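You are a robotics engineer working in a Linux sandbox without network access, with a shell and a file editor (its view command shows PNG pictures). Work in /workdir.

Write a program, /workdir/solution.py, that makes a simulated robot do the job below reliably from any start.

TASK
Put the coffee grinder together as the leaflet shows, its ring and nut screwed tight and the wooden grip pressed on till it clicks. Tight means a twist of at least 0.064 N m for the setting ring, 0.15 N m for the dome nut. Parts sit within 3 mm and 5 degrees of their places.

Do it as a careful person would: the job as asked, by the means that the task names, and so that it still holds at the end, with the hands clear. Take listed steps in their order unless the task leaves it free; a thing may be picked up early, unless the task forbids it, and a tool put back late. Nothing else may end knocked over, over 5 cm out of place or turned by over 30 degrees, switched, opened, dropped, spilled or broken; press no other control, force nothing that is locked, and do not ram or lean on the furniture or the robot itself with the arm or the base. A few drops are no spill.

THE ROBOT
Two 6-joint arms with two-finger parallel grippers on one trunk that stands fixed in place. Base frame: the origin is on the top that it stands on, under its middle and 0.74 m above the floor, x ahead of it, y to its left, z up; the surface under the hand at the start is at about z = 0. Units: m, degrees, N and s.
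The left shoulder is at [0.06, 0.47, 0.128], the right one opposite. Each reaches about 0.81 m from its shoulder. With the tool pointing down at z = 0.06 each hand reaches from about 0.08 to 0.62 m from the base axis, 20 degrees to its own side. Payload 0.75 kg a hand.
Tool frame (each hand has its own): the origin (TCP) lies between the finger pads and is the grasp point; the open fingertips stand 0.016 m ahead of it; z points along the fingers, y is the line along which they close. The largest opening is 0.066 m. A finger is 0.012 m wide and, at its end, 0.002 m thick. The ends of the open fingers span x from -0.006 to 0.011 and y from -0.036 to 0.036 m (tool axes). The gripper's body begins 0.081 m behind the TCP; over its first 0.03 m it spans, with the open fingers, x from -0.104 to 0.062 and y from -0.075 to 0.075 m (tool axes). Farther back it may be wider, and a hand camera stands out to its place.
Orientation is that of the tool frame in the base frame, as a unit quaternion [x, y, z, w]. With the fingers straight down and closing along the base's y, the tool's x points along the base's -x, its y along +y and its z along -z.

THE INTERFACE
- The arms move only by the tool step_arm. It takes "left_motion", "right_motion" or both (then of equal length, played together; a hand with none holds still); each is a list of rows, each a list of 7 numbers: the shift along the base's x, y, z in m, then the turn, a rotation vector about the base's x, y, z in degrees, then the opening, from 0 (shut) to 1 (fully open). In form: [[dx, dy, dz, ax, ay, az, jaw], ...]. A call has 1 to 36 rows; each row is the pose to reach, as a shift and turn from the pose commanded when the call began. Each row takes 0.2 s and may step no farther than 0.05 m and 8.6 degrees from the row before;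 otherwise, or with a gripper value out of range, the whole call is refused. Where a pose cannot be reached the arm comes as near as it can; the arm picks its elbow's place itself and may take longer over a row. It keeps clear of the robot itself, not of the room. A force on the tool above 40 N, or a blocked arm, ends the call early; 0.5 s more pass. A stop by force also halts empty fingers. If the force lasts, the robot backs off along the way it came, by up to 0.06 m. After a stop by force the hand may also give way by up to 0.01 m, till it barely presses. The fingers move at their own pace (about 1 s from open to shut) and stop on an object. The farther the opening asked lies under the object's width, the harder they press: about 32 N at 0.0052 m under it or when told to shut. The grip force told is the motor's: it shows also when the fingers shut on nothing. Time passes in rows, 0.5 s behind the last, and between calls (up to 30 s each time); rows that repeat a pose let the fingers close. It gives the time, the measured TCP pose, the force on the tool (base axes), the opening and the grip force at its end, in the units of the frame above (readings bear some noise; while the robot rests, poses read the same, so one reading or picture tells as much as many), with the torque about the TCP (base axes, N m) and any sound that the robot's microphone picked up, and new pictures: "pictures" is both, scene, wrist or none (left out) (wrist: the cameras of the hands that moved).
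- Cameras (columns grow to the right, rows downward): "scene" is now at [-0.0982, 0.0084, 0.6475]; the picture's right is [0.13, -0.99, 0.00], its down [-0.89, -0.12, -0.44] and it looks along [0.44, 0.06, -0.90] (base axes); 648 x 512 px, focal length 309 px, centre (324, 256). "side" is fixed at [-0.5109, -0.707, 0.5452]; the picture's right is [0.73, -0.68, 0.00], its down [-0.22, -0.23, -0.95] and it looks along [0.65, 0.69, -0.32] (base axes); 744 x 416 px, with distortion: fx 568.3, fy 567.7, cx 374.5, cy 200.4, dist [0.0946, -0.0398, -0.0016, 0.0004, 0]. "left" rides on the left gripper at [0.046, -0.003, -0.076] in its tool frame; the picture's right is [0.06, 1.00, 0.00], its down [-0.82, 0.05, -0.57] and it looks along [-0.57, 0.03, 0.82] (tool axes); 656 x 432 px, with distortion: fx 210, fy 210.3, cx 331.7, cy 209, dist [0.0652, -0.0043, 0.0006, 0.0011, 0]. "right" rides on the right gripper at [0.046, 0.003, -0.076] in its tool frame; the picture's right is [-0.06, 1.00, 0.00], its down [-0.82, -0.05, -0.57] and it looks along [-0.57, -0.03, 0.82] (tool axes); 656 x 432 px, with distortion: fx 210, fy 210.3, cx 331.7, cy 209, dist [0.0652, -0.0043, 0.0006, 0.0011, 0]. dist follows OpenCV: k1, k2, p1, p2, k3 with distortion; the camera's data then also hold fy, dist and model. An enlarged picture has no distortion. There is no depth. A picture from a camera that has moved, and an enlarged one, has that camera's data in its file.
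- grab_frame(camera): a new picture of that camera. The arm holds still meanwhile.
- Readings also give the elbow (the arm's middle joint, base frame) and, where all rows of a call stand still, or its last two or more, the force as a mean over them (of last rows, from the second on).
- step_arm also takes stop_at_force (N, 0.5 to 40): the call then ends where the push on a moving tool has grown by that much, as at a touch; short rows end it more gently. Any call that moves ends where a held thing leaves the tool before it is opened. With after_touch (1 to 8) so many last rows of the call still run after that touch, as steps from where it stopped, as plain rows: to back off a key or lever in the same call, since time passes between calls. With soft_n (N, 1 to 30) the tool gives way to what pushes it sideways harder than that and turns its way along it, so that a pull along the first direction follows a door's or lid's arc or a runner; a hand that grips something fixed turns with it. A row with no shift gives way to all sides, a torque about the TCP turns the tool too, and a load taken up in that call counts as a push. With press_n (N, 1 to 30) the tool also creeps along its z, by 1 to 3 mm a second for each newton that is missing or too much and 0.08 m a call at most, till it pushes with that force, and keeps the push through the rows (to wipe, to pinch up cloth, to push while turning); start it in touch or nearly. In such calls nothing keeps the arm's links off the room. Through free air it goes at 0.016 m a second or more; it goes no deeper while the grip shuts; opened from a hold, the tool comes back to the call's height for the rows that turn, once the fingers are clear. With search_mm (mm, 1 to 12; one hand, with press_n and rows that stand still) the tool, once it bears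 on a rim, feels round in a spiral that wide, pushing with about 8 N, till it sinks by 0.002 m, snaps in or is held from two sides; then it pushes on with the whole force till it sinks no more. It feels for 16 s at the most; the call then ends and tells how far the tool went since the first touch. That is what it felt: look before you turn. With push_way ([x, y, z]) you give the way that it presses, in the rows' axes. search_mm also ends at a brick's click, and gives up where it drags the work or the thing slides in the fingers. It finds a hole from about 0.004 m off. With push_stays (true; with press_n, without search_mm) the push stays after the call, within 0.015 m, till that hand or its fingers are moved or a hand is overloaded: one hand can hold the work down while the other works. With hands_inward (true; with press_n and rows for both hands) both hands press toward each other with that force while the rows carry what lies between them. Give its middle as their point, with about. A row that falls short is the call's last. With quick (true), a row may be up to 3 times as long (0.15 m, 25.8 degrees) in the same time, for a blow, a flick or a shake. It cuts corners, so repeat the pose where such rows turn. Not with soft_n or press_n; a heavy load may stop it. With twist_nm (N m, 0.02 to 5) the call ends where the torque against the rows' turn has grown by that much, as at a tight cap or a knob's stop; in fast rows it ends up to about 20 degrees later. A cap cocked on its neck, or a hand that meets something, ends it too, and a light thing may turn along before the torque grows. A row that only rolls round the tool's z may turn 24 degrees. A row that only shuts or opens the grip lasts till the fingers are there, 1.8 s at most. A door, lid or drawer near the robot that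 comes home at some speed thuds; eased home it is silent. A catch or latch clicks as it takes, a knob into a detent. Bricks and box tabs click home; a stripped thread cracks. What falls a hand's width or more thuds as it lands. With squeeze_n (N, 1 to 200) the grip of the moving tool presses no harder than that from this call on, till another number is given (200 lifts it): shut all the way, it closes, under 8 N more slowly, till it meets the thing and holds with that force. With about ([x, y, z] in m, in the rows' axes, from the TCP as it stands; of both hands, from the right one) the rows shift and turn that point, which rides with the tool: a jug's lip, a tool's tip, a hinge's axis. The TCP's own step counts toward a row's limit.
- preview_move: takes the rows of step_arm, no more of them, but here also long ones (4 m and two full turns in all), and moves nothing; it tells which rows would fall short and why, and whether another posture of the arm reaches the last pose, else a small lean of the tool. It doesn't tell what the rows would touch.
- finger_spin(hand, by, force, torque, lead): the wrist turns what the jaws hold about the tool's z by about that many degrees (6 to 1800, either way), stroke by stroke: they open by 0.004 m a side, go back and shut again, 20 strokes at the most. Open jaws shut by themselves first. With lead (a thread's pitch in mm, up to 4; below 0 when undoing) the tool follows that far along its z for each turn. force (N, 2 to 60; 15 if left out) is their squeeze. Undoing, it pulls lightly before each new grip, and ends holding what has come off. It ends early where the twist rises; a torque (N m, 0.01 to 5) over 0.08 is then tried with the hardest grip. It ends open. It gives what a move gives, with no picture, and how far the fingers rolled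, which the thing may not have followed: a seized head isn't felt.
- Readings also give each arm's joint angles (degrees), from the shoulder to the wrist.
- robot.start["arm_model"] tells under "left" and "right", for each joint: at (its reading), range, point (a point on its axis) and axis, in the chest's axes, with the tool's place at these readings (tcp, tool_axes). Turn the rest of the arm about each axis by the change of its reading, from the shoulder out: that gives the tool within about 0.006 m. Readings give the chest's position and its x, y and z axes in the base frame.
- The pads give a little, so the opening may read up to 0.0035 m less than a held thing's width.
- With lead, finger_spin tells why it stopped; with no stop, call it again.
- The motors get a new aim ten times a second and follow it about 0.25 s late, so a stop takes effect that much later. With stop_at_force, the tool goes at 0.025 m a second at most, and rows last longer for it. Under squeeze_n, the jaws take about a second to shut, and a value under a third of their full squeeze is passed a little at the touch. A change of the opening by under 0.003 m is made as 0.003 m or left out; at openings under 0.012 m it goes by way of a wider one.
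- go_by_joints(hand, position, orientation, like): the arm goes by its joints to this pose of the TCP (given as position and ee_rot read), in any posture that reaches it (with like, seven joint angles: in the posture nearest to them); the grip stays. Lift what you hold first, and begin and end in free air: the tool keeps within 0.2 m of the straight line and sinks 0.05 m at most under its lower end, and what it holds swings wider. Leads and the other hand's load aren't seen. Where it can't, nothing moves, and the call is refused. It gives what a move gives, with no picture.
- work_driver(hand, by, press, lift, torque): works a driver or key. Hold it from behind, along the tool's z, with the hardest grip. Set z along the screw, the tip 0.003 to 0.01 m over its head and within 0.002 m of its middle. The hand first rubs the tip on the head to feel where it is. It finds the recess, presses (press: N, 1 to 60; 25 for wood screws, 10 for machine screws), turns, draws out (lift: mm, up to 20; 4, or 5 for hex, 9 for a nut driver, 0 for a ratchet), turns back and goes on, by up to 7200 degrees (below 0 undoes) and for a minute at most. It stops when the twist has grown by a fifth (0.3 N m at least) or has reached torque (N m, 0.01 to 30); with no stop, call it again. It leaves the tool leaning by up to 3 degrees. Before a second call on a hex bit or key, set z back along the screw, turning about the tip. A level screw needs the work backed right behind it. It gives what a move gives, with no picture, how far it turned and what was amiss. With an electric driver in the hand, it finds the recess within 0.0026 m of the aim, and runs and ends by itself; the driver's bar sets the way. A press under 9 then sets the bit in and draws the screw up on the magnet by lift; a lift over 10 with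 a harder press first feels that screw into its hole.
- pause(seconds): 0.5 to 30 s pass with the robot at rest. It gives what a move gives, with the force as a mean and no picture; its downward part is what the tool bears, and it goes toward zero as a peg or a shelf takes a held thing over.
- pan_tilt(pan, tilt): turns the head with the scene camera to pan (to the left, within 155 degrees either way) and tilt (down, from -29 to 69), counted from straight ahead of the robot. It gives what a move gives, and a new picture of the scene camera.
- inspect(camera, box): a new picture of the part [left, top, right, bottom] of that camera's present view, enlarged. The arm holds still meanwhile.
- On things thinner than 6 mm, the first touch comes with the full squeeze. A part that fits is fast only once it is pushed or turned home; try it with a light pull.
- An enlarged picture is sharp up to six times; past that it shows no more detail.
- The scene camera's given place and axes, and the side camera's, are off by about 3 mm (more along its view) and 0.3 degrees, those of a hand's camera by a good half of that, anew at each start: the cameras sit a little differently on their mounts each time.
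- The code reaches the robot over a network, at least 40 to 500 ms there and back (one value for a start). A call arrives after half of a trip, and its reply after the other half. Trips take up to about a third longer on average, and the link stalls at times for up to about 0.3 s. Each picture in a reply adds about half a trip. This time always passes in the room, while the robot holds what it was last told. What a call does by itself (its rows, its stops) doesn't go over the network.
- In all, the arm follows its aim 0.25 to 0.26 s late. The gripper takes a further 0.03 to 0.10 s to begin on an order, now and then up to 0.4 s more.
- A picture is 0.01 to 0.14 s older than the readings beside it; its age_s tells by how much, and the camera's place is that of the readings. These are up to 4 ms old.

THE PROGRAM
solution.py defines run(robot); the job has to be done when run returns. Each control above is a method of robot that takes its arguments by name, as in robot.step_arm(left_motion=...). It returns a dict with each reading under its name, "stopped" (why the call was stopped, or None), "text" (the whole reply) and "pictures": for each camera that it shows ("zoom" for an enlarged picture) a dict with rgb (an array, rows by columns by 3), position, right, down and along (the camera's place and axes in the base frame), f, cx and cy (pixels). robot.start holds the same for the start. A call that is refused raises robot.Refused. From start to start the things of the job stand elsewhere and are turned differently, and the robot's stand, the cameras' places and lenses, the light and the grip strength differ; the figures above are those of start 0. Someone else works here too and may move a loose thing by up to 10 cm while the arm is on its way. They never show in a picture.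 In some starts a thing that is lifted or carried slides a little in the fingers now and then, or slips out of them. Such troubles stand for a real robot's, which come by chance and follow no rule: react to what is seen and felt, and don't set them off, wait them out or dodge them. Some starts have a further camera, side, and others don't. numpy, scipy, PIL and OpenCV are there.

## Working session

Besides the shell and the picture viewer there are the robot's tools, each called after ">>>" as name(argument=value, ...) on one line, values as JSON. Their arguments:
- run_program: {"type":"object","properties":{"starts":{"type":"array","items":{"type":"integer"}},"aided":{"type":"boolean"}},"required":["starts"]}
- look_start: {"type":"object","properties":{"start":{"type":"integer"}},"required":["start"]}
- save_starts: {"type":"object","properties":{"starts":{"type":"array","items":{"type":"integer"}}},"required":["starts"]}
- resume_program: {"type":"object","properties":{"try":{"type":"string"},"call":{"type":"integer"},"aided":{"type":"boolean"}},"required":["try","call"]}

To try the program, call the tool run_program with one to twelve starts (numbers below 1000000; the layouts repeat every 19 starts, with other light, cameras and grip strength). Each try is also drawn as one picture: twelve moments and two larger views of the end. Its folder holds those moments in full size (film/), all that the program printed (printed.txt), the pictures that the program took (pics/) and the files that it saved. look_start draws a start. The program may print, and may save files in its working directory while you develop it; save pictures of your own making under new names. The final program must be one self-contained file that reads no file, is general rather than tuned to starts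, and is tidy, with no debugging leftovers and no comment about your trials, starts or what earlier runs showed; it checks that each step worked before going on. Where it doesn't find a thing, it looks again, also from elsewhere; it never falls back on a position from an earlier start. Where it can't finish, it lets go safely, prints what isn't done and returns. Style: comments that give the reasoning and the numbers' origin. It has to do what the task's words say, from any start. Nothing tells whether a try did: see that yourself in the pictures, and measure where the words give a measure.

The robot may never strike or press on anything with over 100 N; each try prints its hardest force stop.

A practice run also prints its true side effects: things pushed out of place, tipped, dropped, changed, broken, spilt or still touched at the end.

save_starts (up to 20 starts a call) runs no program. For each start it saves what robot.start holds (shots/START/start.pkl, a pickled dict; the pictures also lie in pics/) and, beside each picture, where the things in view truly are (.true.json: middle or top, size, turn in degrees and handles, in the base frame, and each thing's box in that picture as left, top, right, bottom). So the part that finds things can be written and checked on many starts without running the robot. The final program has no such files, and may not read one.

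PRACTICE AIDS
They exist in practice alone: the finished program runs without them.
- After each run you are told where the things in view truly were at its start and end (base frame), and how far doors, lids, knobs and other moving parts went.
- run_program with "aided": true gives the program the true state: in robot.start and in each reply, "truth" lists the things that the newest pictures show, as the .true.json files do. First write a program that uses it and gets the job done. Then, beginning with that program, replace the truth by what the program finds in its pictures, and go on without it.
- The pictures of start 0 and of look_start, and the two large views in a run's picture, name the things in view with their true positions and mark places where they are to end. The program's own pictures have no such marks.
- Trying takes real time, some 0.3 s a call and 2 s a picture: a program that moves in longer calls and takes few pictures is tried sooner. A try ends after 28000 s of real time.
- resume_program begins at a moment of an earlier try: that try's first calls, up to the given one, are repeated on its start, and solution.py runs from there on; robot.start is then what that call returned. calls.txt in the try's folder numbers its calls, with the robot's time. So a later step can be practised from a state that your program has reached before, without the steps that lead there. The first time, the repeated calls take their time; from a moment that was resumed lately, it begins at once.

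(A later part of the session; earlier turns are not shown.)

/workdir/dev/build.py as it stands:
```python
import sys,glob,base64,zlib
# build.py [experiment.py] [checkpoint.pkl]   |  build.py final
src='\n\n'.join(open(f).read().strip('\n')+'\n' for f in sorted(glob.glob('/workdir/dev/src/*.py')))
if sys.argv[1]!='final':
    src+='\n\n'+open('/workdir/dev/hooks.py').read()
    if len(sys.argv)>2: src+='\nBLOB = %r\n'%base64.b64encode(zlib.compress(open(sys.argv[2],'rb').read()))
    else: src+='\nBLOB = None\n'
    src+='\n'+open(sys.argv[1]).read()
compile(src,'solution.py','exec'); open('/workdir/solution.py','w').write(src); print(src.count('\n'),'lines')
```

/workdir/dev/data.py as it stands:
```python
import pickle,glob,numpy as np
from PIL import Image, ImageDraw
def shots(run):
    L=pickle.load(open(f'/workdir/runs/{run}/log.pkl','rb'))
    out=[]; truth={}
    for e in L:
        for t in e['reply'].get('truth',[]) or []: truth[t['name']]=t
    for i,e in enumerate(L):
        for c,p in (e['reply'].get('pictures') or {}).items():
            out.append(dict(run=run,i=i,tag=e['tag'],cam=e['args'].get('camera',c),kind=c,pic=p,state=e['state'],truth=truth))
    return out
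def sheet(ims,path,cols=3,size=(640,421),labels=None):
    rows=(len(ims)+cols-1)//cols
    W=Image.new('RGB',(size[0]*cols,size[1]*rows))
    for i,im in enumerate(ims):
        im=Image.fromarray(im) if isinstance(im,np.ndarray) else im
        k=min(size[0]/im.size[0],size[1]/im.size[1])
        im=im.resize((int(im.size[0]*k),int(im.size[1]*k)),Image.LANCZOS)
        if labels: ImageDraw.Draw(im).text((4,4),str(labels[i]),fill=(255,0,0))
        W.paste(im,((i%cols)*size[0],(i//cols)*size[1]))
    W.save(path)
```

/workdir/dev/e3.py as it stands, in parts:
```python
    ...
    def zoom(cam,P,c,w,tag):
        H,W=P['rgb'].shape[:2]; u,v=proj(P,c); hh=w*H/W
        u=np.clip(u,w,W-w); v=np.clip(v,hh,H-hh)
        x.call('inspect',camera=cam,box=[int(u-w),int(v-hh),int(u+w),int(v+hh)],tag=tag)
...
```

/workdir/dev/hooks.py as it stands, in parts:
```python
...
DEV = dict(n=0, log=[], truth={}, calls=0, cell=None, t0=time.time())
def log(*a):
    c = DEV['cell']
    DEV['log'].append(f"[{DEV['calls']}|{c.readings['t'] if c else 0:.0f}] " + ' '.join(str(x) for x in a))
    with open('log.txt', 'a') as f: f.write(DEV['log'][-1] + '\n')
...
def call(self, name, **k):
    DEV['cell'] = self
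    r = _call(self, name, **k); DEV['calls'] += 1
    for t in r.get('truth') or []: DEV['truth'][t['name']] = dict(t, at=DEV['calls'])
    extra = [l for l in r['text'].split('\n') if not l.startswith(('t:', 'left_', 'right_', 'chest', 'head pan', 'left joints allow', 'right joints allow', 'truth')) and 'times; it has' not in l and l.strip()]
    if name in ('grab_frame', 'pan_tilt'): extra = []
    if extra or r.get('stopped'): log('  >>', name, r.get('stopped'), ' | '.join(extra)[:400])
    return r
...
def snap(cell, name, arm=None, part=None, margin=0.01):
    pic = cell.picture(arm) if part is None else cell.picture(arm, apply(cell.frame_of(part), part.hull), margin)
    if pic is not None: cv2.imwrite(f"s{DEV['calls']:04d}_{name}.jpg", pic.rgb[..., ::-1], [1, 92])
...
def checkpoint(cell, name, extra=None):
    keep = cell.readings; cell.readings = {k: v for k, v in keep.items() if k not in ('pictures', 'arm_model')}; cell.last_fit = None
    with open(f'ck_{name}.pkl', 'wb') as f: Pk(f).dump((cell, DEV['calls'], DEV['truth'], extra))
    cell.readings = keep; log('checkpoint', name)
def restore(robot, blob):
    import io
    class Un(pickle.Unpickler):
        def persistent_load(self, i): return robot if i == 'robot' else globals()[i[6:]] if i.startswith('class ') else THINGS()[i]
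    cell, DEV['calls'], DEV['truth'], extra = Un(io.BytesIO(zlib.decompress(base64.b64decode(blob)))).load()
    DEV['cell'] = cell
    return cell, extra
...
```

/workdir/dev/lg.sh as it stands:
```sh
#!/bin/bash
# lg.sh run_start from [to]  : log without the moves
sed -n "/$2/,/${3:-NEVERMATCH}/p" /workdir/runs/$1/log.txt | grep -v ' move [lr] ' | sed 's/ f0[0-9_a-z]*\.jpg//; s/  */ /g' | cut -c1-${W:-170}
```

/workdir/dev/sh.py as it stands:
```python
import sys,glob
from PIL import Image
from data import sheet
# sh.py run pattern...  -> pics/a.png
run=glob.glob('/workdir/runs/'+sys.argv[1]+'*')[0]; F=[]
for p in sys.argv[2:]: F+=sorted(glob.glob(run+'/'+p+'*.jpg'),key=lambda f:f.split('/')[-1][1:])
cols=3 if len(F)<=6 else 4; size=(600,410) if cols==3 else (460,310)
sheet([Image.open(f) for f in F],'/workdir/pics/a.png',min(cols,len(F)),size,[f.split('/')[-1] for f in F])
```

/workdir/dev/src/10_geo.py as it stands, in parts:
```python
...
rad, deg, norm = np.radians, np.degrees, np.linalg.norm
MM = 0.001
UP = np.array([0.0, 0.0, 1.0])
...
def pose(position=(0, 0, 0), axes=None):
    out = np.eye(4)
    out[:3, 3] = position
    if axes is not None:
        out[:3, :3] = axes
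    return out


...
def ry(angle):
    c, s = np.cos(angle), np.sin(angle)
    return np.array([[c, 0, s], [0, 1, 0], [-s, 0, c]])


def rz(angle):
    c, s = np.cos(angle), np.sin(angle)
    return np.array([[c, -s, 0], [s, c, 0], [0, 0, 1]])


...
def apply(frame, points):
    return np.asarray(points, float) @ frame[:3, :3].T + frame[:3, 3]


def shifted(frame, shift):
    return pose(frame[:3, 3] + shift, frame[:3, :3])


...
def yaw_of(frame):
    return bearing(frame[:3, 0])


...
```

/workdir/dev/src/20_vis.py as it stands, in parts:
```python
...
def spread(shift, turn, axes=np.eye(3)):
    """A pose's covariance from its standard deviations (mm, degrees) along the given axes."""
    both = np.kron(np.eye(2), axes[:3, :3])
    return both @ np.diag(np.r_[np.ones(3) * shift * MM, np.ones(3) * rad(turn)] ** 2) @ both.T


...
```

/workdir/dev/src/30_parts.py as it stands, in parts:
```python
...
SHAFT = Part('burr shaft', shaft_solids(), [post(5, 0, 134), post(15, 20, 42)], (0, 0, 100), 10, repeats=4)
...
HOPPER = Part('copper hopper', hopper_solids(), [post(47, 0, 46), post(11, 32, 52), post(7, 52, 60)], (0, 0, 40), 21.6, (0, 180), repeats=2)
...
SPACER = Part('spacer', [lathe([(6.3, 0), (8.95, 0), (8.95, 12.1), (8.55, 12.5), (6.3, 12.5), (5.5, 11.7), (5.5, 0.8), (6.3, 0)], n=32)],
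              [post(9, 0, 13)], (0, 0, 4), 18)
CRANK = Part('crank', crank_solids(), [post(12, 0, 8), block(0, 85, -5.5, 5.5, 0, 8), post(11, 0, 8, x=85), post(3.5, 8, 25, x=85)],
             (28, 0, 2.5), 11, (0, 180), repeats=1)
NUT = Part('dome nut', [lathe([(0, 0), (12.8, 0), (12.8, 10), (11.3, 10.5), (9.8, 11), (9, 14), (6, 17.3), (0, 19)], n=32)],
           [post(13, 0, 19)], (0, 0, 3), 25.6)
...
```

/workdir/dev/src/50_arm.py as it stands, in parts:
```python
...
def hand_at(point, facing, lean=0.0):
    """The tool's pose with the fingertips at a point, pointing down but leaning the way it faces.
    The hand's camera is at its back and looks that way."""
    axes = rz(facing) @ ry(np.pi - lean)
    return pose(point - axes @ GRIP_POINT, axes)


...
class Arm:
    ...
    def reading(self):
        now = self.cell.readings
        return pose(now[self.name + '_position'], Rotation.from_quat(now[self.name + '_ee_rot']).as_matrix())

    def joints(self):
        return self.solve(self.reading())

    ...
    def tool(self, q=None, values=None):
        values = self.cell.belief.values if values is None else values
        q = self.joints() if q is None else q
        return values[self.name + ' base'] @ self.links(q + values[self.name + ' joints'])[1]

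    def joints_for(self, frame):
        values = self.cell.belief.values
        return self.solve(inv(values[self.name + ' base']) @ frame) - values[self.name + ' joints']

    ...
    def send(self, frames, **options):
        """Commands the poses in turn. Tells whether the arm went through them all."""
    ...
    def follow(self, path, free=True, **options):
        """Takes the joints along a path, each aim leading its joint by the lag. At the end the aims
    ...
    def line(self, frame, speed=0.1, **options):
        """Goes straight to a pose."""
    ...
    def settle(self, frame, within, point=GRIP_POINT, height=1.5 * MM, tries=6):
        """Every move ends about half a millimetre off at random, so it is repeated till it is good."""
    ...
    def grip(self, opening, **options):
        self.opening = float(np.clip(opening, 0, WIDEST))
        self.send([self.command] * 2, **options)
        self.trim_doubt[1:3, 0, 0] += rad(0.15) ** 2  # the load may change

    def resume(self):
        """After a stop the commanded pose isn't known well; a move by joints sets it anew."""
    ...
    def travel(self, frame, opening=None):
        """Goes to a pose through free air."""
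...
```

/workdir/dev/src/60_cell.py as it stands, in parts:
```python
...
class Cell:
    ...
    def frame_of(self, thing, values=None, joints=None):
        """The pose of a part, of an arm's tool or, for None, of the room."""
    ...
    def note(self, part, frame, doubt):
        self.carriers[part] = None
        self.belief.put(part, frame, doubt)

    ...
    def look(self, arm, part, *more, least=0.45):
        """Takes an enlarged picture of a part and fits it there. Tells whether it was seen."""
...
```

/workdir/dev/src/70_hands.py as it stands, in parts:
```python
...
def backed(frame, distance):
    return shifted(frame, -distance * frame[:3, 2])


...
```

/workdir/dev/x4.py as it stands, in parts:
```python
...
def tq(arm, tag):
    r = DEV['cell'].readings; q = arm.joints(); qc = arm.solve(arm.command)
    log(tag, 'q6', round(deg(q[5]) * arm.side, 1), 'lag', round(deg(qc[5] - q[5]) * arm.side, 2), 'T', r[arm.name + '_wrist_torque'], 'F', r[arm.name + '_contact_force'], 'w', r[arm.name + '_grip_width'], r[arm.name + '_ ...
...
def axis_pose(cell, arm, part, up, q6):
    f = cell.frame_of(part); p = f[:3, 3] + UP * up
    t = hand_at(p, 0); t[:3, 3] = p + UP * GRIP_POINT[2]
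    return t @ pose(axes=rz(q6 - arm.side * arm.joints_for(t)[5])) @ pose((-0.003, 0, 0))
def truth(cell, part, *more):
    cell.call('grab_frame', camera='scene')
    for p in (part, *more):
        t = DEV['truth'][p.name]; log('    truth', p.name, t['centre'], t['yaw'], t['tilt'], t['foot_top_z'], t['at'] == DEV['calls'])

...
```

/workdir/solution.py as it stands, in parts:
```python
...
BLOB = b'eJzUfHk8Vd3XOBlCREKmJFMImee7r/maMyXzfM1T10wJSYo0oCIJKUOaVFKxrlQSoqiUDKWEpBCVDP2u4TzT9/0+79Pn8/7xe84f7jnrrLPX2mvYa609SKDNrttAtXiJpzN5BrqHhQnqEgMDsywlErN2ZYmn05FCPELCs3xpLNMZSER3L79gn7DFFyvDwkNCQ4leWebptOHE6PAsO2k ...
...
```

View /workdir/pics/a.png

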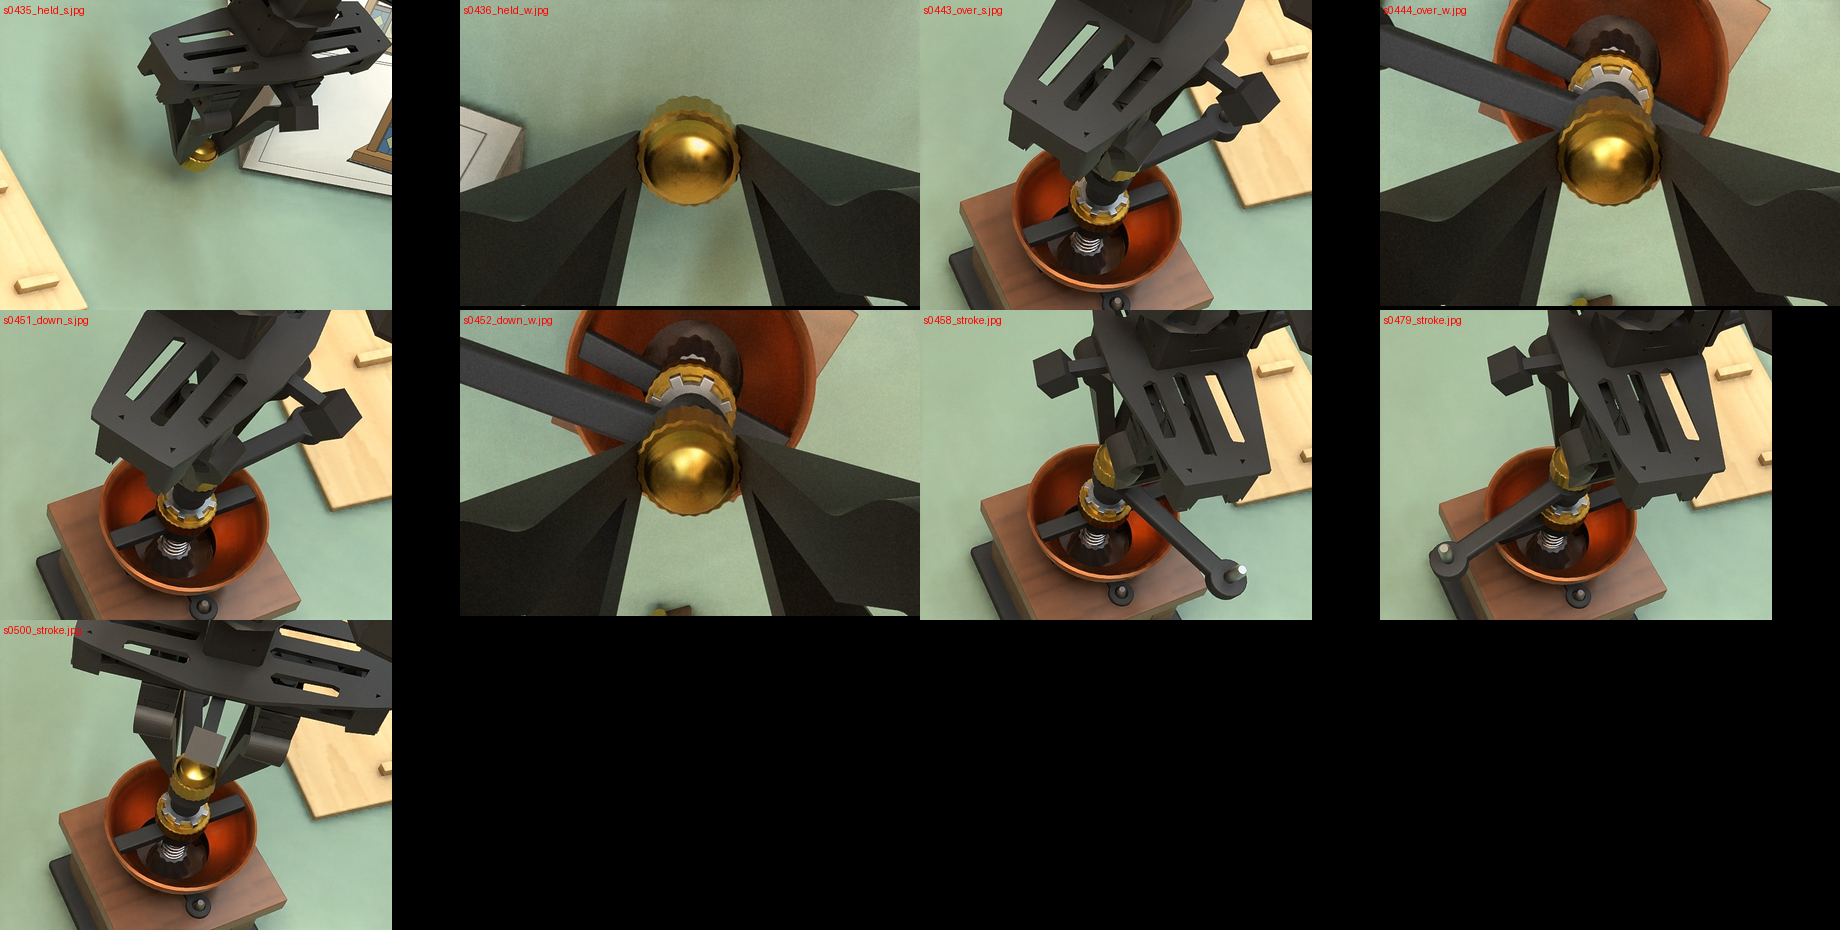

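```bash
cd /workdir; ls runs; ls runs/002*/ runs/001*/pics | head -70
```

```text
002_start0
003_start0
004_start0
004_start19
005_start0
006_start1
006_start11
006_start18
006_start3
006_start6
006_start7
007_start18
007_start3
007_start7
008_start3
008_start7
009_start7
010_start6
011_start6
012_start25
012_start44
012_start6
013_start6
014_start6
015_start3
016_start16
016_start35
016_start4
017_start35
018_start35
019_start35
020_start35
021_start35
runs/002_start0/:
calls.txt
film
film.png
pics
printed.txt
solution.pyls: cannot access 'runs/001*/pics': No such file or directory
```

```bash
cd /workdir; ls runs/002_start0/pics runs/003_start0/pics | grep png | head -40; ls runs/003_start0 runs/005_start0 | head -40; cat dev/e1.py | head -40
```

```text
000_left.png
000_right.png
000_scene.png
000_side.png
001_left.png
001_right.png
001_scene.png
002_scene.png
003_zoom.png
004_zoom.png
005_zoom.png
006_zoom.png
007_zoom.png
000_left.png
000_right.png
000_scene.png
000_side.png
002_scene.png
003_zoom.png
004_scene.png
005_zoom.png
006_zoom.png
007_zoom.png
008_zoom.png
009_zoom.png
010_zoom.png
011_left.png
013_zoom.png
runs/003_start0:
calls.txt
film
film.png
pics
printed.txt
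solution.py

runs/005_start0:
calls.txt
film
film.png
log.pkl
pics
printed.txt
solution.py
def run(robot):
    x=X(robot); h='left'
    R=down(-45)
    p=np.array([0.33,0.2,0.2])
    x.to(h,p,R,tag='go')
    x.call('pause',seconds=2,tag='pause')
    x.call('pause',seconds=5,tag='pause')
    for ax in (Rz(rad(-45))[:,0],Rz(rad(-45))[:,1],np.array([0,0,1.])):
        for k in [1,2,3,4,6,8,10,12,11,10,9,8,6,4,2,0,-2,-4,0]:
            x.to(h,p+ax*k*0.001,R,tag='s%d'%k)
    for k in [0.5,1,2,3,4,3.5,3,2,1,0,-1,0]:
        x.to(h,p,Rz(rad(k))@R,tag='r%.1f'%k)
    for k in [0.5,1,2,3,4,3.5,3,2,1,0,-1,0]:
        x.to(h,p,R@Rx(rad(k)),tag='rx%.1f'%k)
    x.call('grab_frame',camera='left')
    x.call('inspect',camera='left',box=[200,100,400,250])
    x.call('inspect',camera='scene',box=[200,100,400,250])
    x.save()
```

```bash
cd /workdir/dev; python3 - <<'E'
from PIL import Image
from data import sheet
import glob
F=sorted(glob.glob('/workdir/runs/003_start0/pics/*zoom.png'))[:7]+sorted(glob.glob('/workdir/runs/002_start0/pics/*zoom.png'))[:5]
sheet([Image.open(f) for f in F],'/workdir/pics/a.png',4,(480,380),[f[14:] for f in F])
E
```

```text
(no output)
```

View /workdir/pics/a.png

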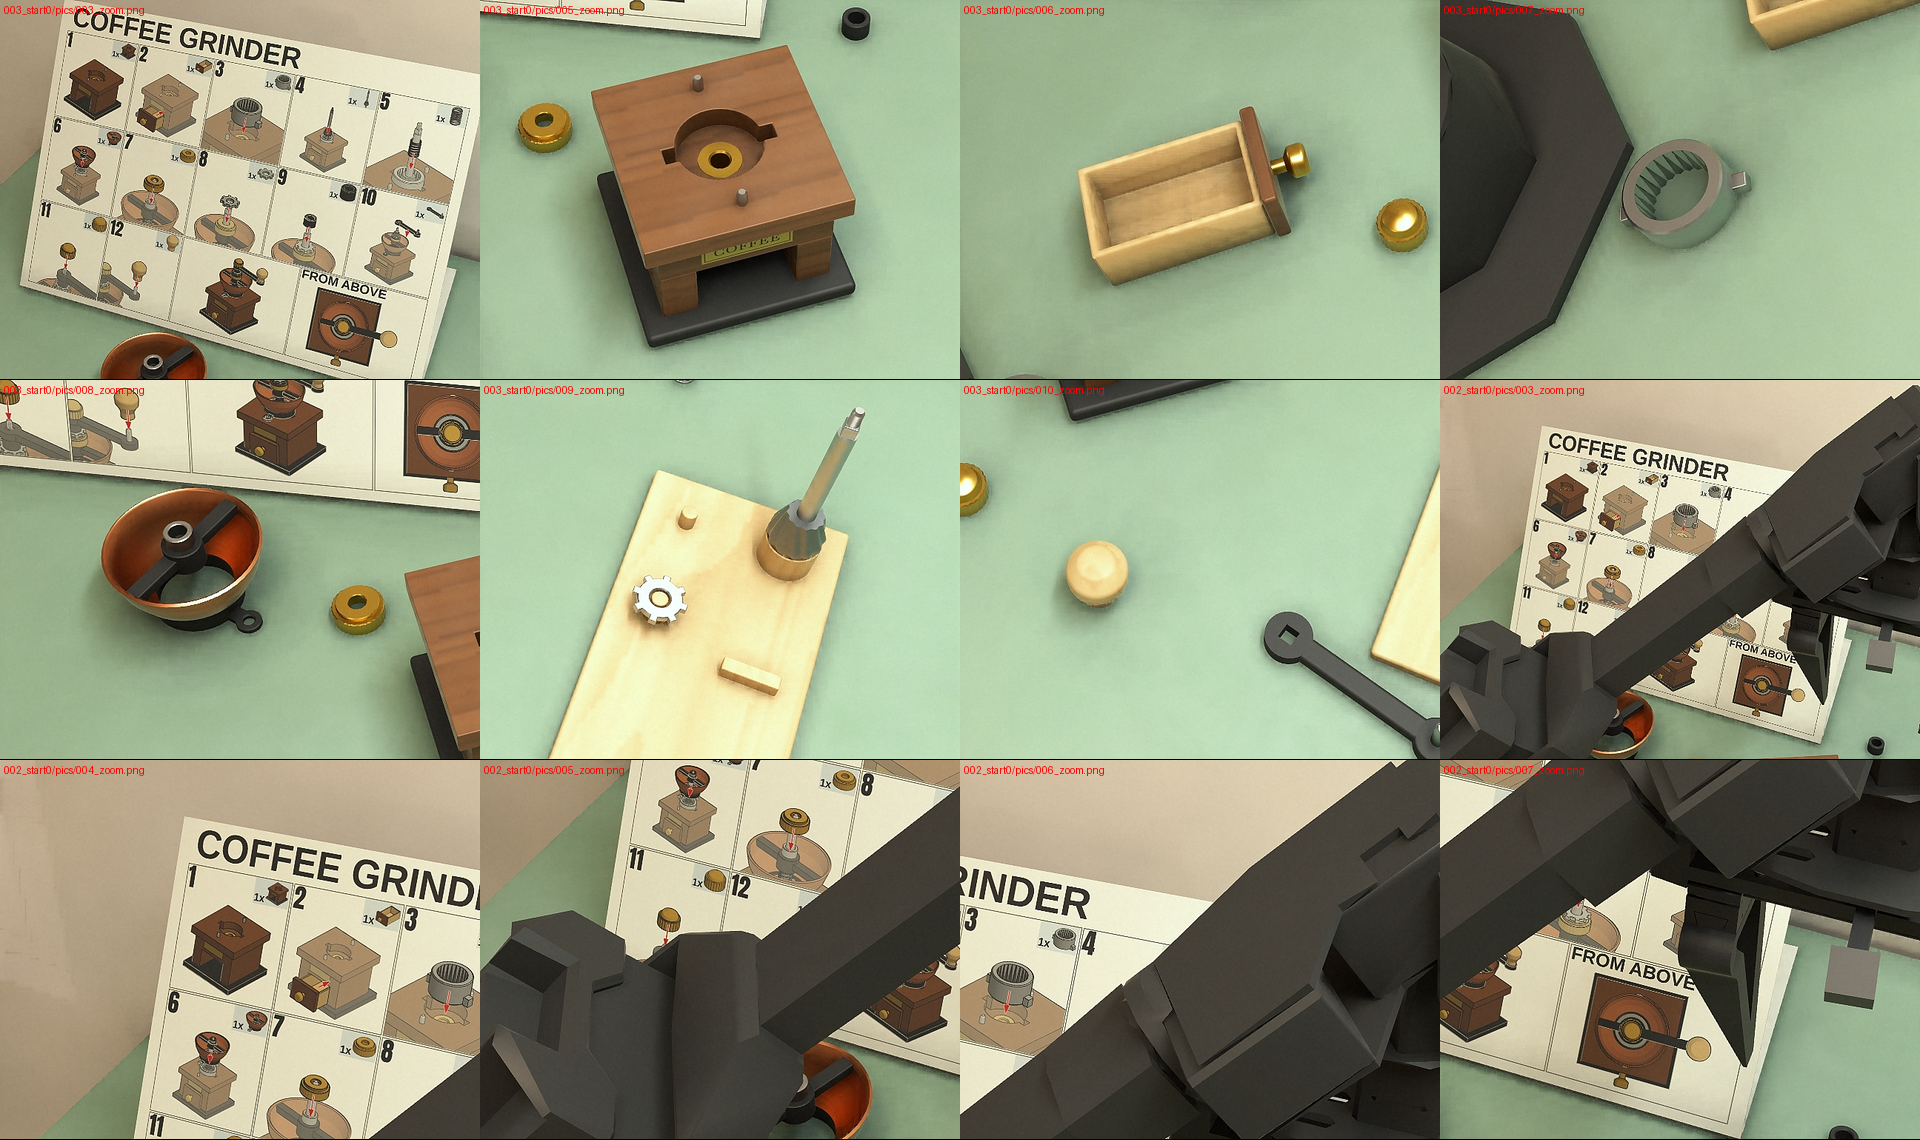

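```bash
cd /workdir/dev; cat lay.py; cat data.py
```

```text
import json,glob,numpy as np
T={}
for k in range(19):
    d={}
    for f in glob.glob(f'/workdir/shots/{k}/pics/*.true.json'):
        j=json.load(open(f)); j=j if isinstance(j,list) else j.get('things',j)
        for t in j: d[t['name']]=t
    T[k]=d
if __name__=='__main__':
    N=['grinder body','grounds drawer','ring burr','burr shaft','spring','copper hopper','setting ring','star washer','spacer','crank','dome nut','wooden grip']
    print('   '+' '.join(f'{n[-7:]:>9s}' for n in N))
    for k,d in T.items():
        print(f'{k:2d} '+' '.join(('%4.2f/%4.2f'%tuple(np.hypot(d[n]['centre'][0]-0.06,d[n]['centre'][1]-s) for s in (0.47,-0.47))).replace('0.','.').rjust(9) if n in d else ' '*9 for n in N), d['grinder body']['centre'][:2],d['grinder body']['yaw'])
    import cv2
    im=np.full((4*420,5*300,3),255,np.uint8)
    for k,d in T.items():
        o=np.array([(k%5)*300,(k//5)*420]); 
        P=lambda p:tuple(np.round(o+[p[0]*420+10,(0.66-p[1])*400]).astype(int))
        cv2.putText(im,str(k),tuple(o+[270,20]),0,0.6,(0,0,0))
        cv2.rectangle(im,tuple(o),tuple(o+[299,419]),(200,200,200))
        cv2.circle(im,P((0,0)),20,(0,0,0)); cv2.circle(im,P((0.06,0.47)),30,(0,0,0))
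        for n,t in d.items():
            if 'size' not in t: continue
            a=np.radians(t['yaw']); R=np.array([[np.cos(a),-np.sin(a)],[np.sin(a),np.cos(a)]]); s=np.array(t['size'][:2])/2; c=np.array(t['centre'][:2])
            if c[1]<-0.38: continue
            col={'grinder body':(0,0,160),'grounds drawer':(0,150,200),'copper hopper':(0,80,255),'ring burr':(90,90,90),'parts board':(0,180,0),'crank':(200,0,0),'burr shaft':(200,0,200)}.get(n,(0,0,0))
            cv2.polylines(im,[np.array([P(c+R@(s*u)) for u in ((1,1),(1,-1),(-1,-1),(-1,1))])],True,col)
            if n=='grinder body': cv2.arrowedLine(im,P(c),P(c+R@[0,-0.17]),col)
            if n in('spring','setting ring','spacer','dome nut','wooden grip','star washer'): cv2.putText(im,{'spring':'sp','setting ring':'R','spacer':'c','dome nut':'N','wooden grip':'G','star washer':'w'}[n],P(c+[0.015,0]),0,0.35,(0,0,0))
    cv2.imwrite('/workdir/pics/lay.png',im)
import pickle,glob,numpy as np
from PIL import Image, ImageDraw
def shots(run):
    L=pickle.load(open(f'/workdir/runs/{run}/log.pkl','rb'))
    out=[]; truth={}
    for e in L:
        for t in e['reply'].get('truth',[]) or []: truth[t['name']]=t
    for i,e in enumerate(L):
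        for c,p in (e['reply'].get('pictures') or {}).items():
            out.append(dict(run=run,i=i,tag=e['tag'],cam=e['args'].get('camera',c),kind=c,pic=p,state=e['state'],truth=truth))
    return out
def sheet(ims,path,cols=3,size=(640,421),labels=None):
    rows=(len(ims)+cols-1)//cols
    W=Image.new('RGB',(size[0]*cols,size[1]*rows))
    for i,im in enumerate(ims):
        im=Image.fromarray(im) if isinstance(im,np.ndarray) else im
        k=min(size[0]/im.size[0],size[1]/im.size[1])
        im=im.resize((int(im.size[0]*k),int(im.size[1]*k)),Image.LANCZOS)
        if labels: ImageDraw.Draw(im).text((4,4),str(labels[i]),fill=(255,0,0))
        W.paste(im,((i%cols)*size[0],(i//cols)*size[1]))
    W.save(path)
```

View /workdir/pics/lay.png

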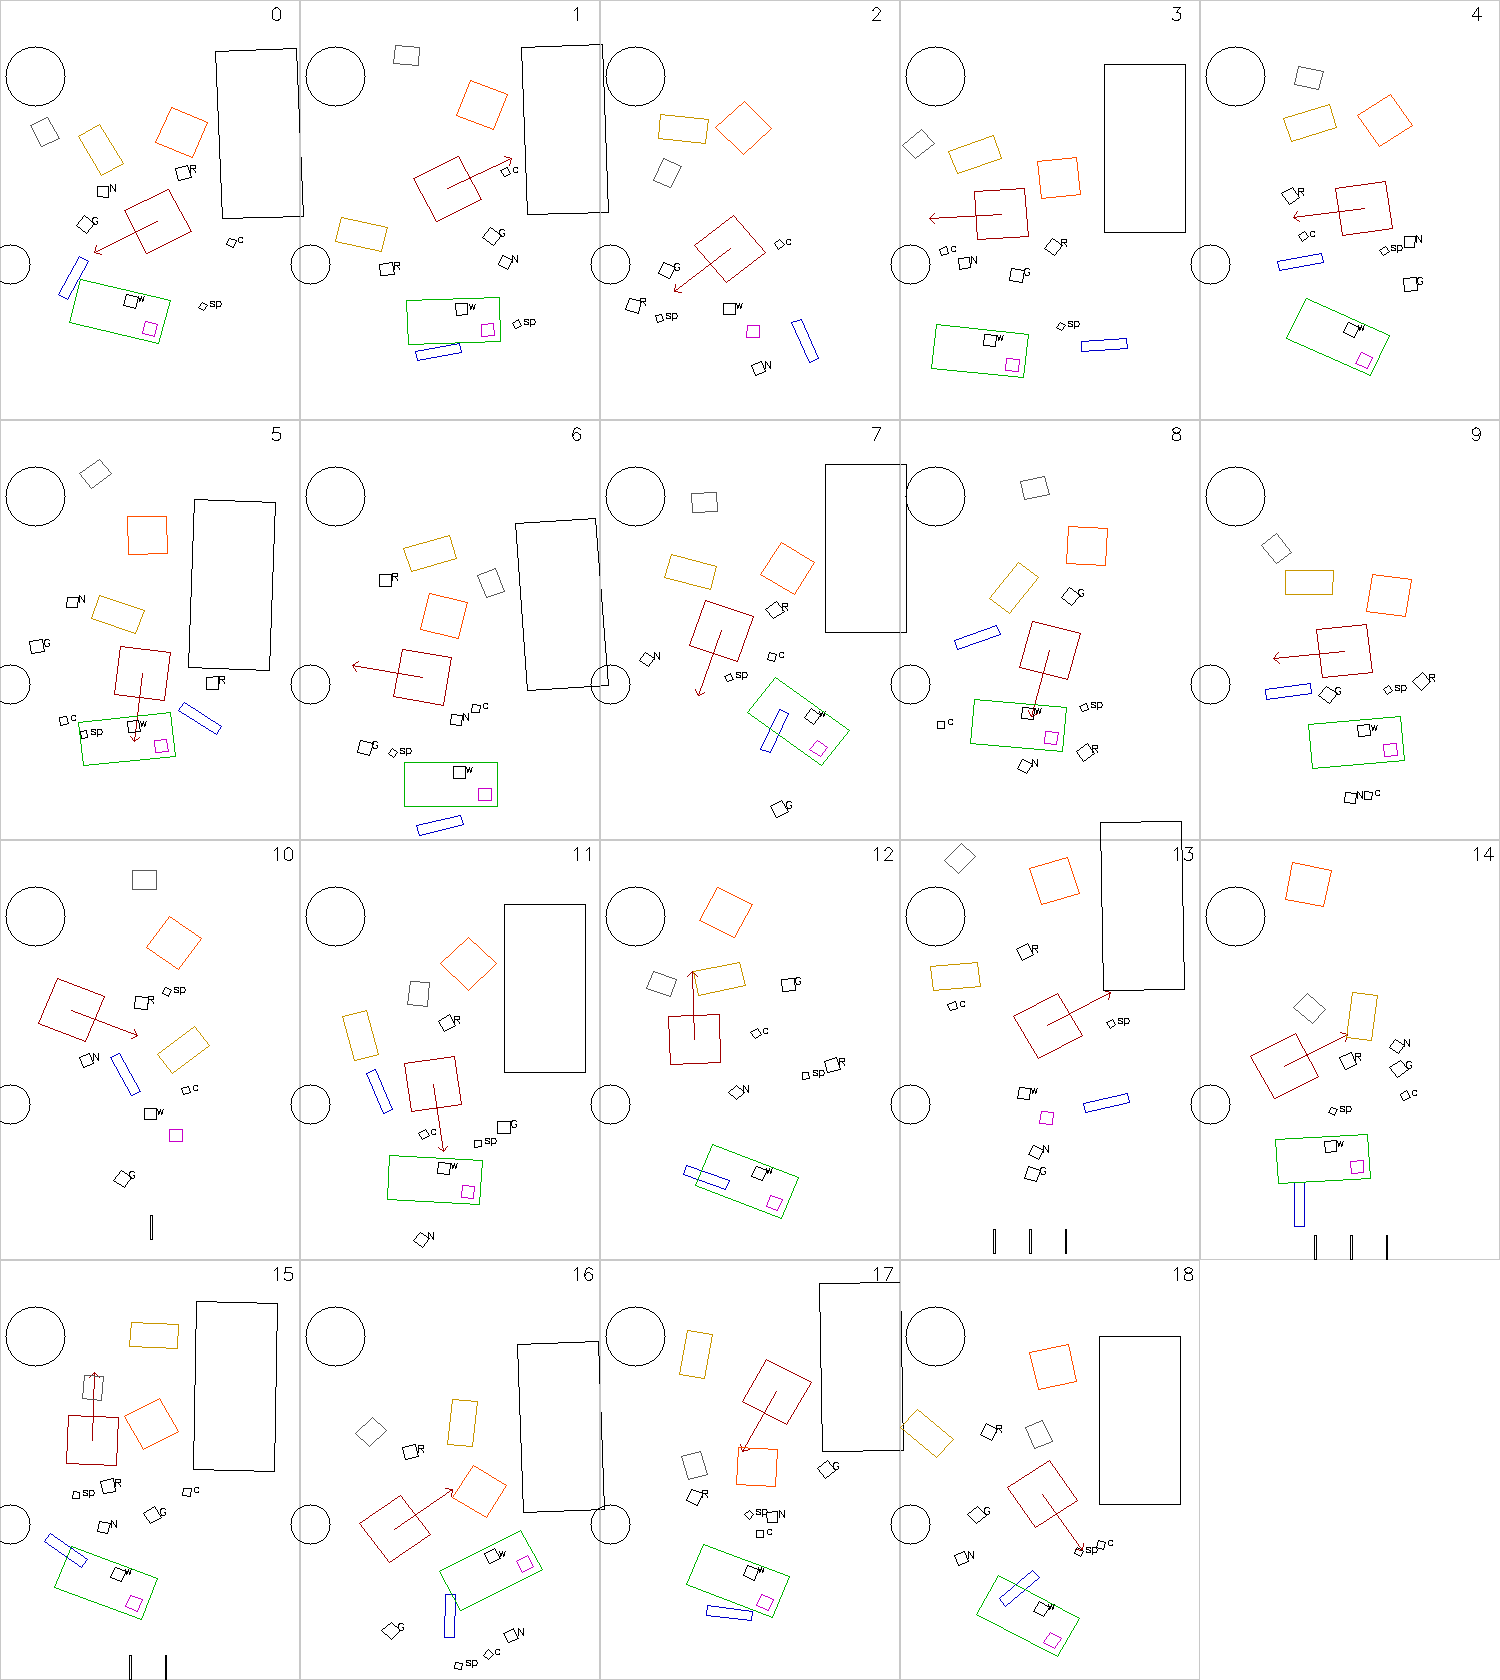

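```bash
cd /workdir/dev; python3 - <<'E'
s=open('xl4.py').read()
open('x4.py','w').write(s+'''
def rollabout(cell, arm, part, up, a, b, rate, **opt):
    n = int(abs(a - b) / rate) + 1
    return arm.follow([arm.joints_for(axis_pose(cell, arm, part, up, rad(x))) for x in np.linspace(a, b, n + 1)[1:]], free=False, **opt)
@guarded
def run(robot):
    cell, _ = restore(robot, BLOB); part = NUT; cell.readings = robot.start; DEV['calls'] = 495
    arm, L = cell.right, cell.left
    arm.command = arm.reading(); arm.grip(0.036); arm.command_known = False; arm.resume()
    S = cell.frame_of(SPACER); cell.note(NUT, pose(np.r_[S[:2, 3], 0.183]), spread(0.3, 0.3))
    rollabout(cell, arm, part, 0.004, 0, -140, 8)
    truth(cell, CRANK); yaw = rad(DEV['truth']['crank']['yaw'])
    cell.note(CRANK, pose(np.r_[S[:2, 3], 0.1716], rz(yaw) @ ry(rad(12.5))), spread(0.5, 1))
    def tail(): return hand_at(apply(cell.frame_of(CRANK), (0.083, 0, 0.004)), yaw_of(cell.frame_of(CRANK)) + np.pi, rad(50))
    L.travel(backed(tail(), 0.05), 0.045); cell.look(L, CRANK); L.line(tail(), speed=0.05); L.settle(tail(), 1.5 * MM); L.grip(0, squeeze_n=15); tq(L, 'holds')
    L.line(shifted(L.tool(), UP * 0.017), speed=0.03, free=False); tq(L, 'raised'); truth(cell, CRANK, NUT, SHAFT); snap(cell, 'hold', L); snap(cell, 'hold', None, CRANK, 0.1)
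    stop = False
    for stroke in range(6):
        z = DEV['truth']['dome nut']['foot_top_z'][0]; cell.belief.values[NUT][2, 3] = z
        t = axis_pose(cell, arm, part, 0.004, rad(-140)); arm.line(t); arm.settle(t, 1 * MM, np.array([0, 0, 0.0145]), height=1 * MM); arm.grip(0, squeeze_n=20)
        now = -140
        while now < 135:
            to = min(now + 140, 140)
            ok = rollabout(cell, arm, part, 0.0015, now, to, 7, twist_nm=0.1); now = deg(arm.side * arm.joints()[5]); tq(arm, 'rolled'); truth(cell, part, CRANK, SHAFT)
            if not ok:
                for k in range(8):
                    arm.send([arm.command @ pose((0.003, 0, 0), rz(rad(4))) @ pose((-0.003, 0, 0))] * 3); tq(arm, 'more'); truth(cell, part, CRANK)
                    if cell.readings['right_wrist_torque'][2] > 0.27: stop = True; break
                now = deg(arm.side * arm.joints()[5])
                if stop or abs(cell.readings['right_wrist_torque'][2]) > 0.13: stop = True; break
        if stop: break
        arm.grip(0.036); rollabout(cell, arm, part, 0.004, now, -140, 8)
    arm.grip(0.04); arm.resume(); arm.line(shifted(arm.tool(), UP * 0.03)); snap(cell, 'tight', L); snap(cell, 'tight', arm, NUT, 0.03)
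    checkpoint(cell, 'nuttight')
    L.grip(0.045); L.line(backed(L.tool(), 0.04)); truth(cell, NUT, CRANK, SHAFT, HOPPER); snap(cell, 'free', L); checkpoint(cell, 'nutfree')
''')
E
python3 build.py x4.py ../runs/021_start35/ck_nutspun.pkl
```

```text
1359 lines
```

>>> resume_program(try="021_start35", call=495, aided=true)

```text
start 35: the program ran to its end; ended at 789 s after 31 calls; force stops 0; side effects: none; picture: runs/022_start35/film.png
truly, at the start (base frame, m): grinder body middle [0.201, -0.012, 0.049], turned 126.0 degrees; grounds drawer middle [0.361, 0.254, 0.02], turned -6.0 degrees; ring burr middle [0.144, 0.231, 0.012], turned 45.0 degrees; burr shaft middle [0.511, -0.099, 0.075], turned -62.0 degrees; spring middle [0.353, -0.353, 0.012], turned 171.0 degrees; copper hopper middle [0.403, 0.083, 0.03], turned 58.0 degrees; star washer middle [0.433, -0.079, 0.02], turned -62.0 degrees; spacer middle [0.424, -0.326, 0.007], turned 47.0 degrees; crank middle [0.332, -0.229, 0.017], turned 88.0 degrees; setting ring middle [0.239, 0.181, 0.007], turned 14.0 degrees; dome nut middle [0.477, -0.278, 0.01], turned 26.0 degrees; wooden grip middle [0.192, -0.266, 0.018], turned -45.0 degrees; parts board middle [0.429, -0.115, 0.015], turned -62.0 degrees; grinder leaflet middle [0.596, 0.244, 0.133], turned -88.0 degrees; leaf pane middle [0.335, -0.507, 0.046], turned -90.0 degrees; blue pane middle [0.25, -0.507, 0.046], turned -90.0 degrees
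truly, at the end (base frame, m): grinder body middle [0.201, -0.012, 0.049], turned 126.0 degrees; grounds drawer middle [0.361, 0.254, 0.02], turned -6.0 degrees; ring burr middle [0.144, 0.232, 0.012], turned 45.0 degrees; burr shaft middle [0.201, -0.011, 0.121], turned 132.0 degrees; copper hopper middle [0.2, -0.011, 0.119], turned -54.0 degrees; star washer middle [0.2, -0.011, 0.154], turned -55.0 degrees; spacer middle [0.2, -0.011, 0.163], turned 79.0 degrees; crank middle [0.233, 0.018, 0.174], turned 42.0 degrees; setting ring middle [0.2, -0.011, 0.146], turned 5.0 degrees; dome nut middle [0.201, -0.011, 0.192], turned 90.0 degrees; wooden grip middle [0.192, -0.266, 0.018], turned -45.0 degrees; parts board middle [0.426, -0.117, 0.015], turned -62.0 degrees; grinder leaflet middle [0.596, 0.244, 0.133], turned -88.0 degrees
truly, parts that move: hall door handle turns from 0 (shut) to 40 (open) degrees: -0 at the start, -0 to -0 on the way, -0 at the end; hall door turns from 0 (shut) to 100 (open) degrees: 69 at the start, 69 to 69 on the way, 69 at the end
calls 526 real 332
```

```bash
cd /workdir/dev; W=150 ./lg.sh 022_start35 'truth' | grep -v 'truth burr' ; python3 sh.py 022_start35 's*'
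```

```text
[499|754] truth crank [0.231, 0.02, 0.174] 46.0 13 [0.151, 0.198] True
[502|762] fit left crank 0.58 chi 4 sd 0.7 d [-0.2 -1.3 -0.1] [ 0.3 0.4 -0.3]
[504|767] holds q6 101.6 lag -0.06 T [0.04, 0.06, -0.11] F [2.9, -1.0, 1.0] w 0.0206 15.6 tool [257.91 46.24 159.16]
[505|769] raised q6 99.2 lag 0.05 T [0.0, -0.13, 0.12] F [0.1, -1.3, -2.8] w 0.0206 15.2 tool [259.52 46.17 168.98]
[506|769] truth crank [0.231, 0.018, 0.179] 45.0 6 [0.161, 0.197] True
[506|769] truth dome nut [0.201, -0.012, 0.193] -127.0 0 [0.183, 0.202] True
[512|779] rolled q6 -0.1 lag 0.06 T [-0.28, 0.04, 0.01] F [2.1, 6.6, 8.6] w 0.0234 18.5 tool [200.71 -9.27 186.41]
[513|779] truth dome nut [0.2, -0.012, 0.192] 98.0 0 [0.183, 0.202] True
[513|779] truth crank [0.231, 0.018, 0.18] 44.0 4 [0.163, 0.196] True
[514|780] >> step_arm stopped in row 3 (right hand): the torque grew by the amount asked; the commanded pose is now the measured one stopped in row 3 
[514|780] rolled q6 7.3 lag 0.0 T [-0.06, 0.02, -0.01] F [0.1, 1.8, -0.1] w 0.0234 18.8 tool [200.66 -8.35 186.54]
[515|780] truth dome nut [0.2, -0.011, 0.192] 91.0 1 [0.183, 0.202] True
[515|780] truth crank [0.231, 0.018, 0.18] 43.0 4 [0.164, 0.196] True
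[516|782] more q6 8.9 lag 2.4 T [0.03, -0.68, 0.55] F [-1.7, -2.8, 0.1] w 0.0234 18.7 tool [200.49 -8.17 186.53]
[517|782] truth dome nut [0.199, -0.011, 0.192] 89.0 1 [0.183, 0.202] True
[517|782] truth crank [0.231, 0.018, 0.18] 43.0 4 [0.164, 0.196] True
[522|785] checkpoint nuttight
[525|789] truth dome nut [0.201, -0.011, 0.192] 90.0 1 [0.183, 0.202] True
[525|789] truth crank [0.233, 0.018, 0.174] 42.0 13 [0.15, 0.198] True
[525|789] truth copper hopper [0.2, -0.011, 0.119] -54.0 0 [0.089, 0.149] True
[526|789] checkpoint nutfree
```

View /workdir/pics/a.png

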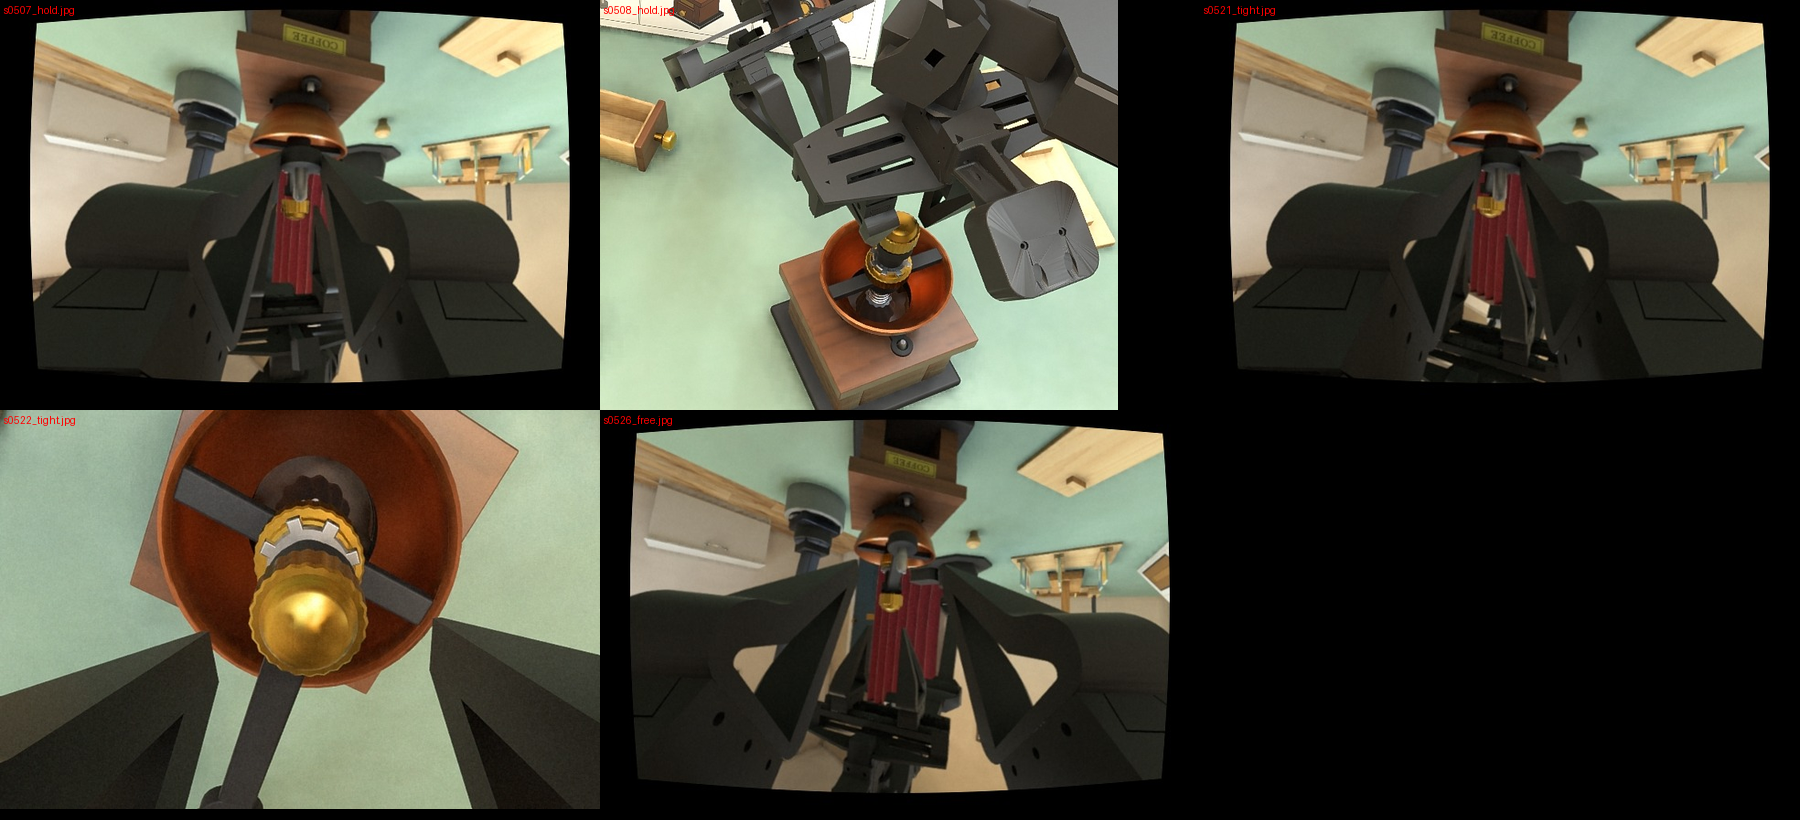

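```bash
cd /workdir/dev; python3 - <<'E'
s=open('xl4.py').read()+'''
def rollabout(cell, arm, part, up, a, b, rate, **opt):
    n = int(abs(a - b) / rate) + 1
    return arm.follow([arm.joints_for(axis_pose(cell, arm, part, up, rad(x))) for x in np.linspace(a, b, n + 1)[1:]], free=False, **opt)
def tr(cell):
    cell.call('grab_frame', camera='scene'); T = DEV['truth']; n, c, s = T['dome nut'], T['crank'], T['burr shaft']
    log('    nut', n['centre'], n['foot_top_z'], n['yaw'], n['tilt'], 'crank', c['yaw'], c['tilt'], c['foot_top_z'], 'shaft', s['tilt'], s['foot_top_z'])
'''
open('xl4.py','w').write(s)
open('x4.py','w').write(s+'''
@guarded
def run(robot):
    cell, _ = restore(robot, BLOB); part = NUT
    arm, L = cell.right, cell.left
    L.line(shifted(L.tool(), UP * 0.007), speed=0.03, free=False); tq(L, 'raised'); tr(cell)
    def regrip(q6):
        z = DEV['truth']['dome nut']['foot_top_z'][0]; cell.belief.values[NUT][2, 3] = z
        t = axis_pose(cell, arm, part, 0.004, rad(q6)); arm.line(t); arm.settle(t, 1 * MM, np.array([0, 0, 0.0145]), height=1 * MM, tries=2); arm.grip(0, squeeze_n=20)
    rollabout(cell, arm, part, 0.02, 9, 140, 8); regrip(140)
    for to in (130, 0, -140):
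        rollabout(cell, arm, part, 0.004, deg(arm.side * arm.joints()[5]), to, 7); tq(arm, 'undone'); tr(cell)
    stop = False
    for stroke in range(5):
        now = -140
        while now < 135:
            to = min(now + 140, 140)
            ok = rollabout(cell, arm, part, 0.0005, now, to, 7, twist_nm=0.1); now = deg(arm.side * arm.joints()[5]); tq(arm, 'rolled'); tr(cell)
            if not ok:
                for k in range(4):
                    arm.send([arm.command @ pose((0.003, 0, 0), rz(rad(1.5))) @ pose((-0.003, 0, 0))] * 3); tq(arm, 'more')
                    if cell.readings['right_wrist_torque'][2] > 0.2: stop = True; break
                now = deg(arm.side * arm.joints()[5])
                if stop: break
        if stop: break
        arm.grip(0.036); rollabout(cell, arm, part, 0.004, now, -140, 8); regrip(-140)
    tr(cell); snap(cell, 'end', L, NUT, 0.02); checkpoint(cell, 'nuttight')
''')
E
python3 build.py x4.py ../runs/022_start35/ck_nuttight.pkl
```

```text
1358 lines
```

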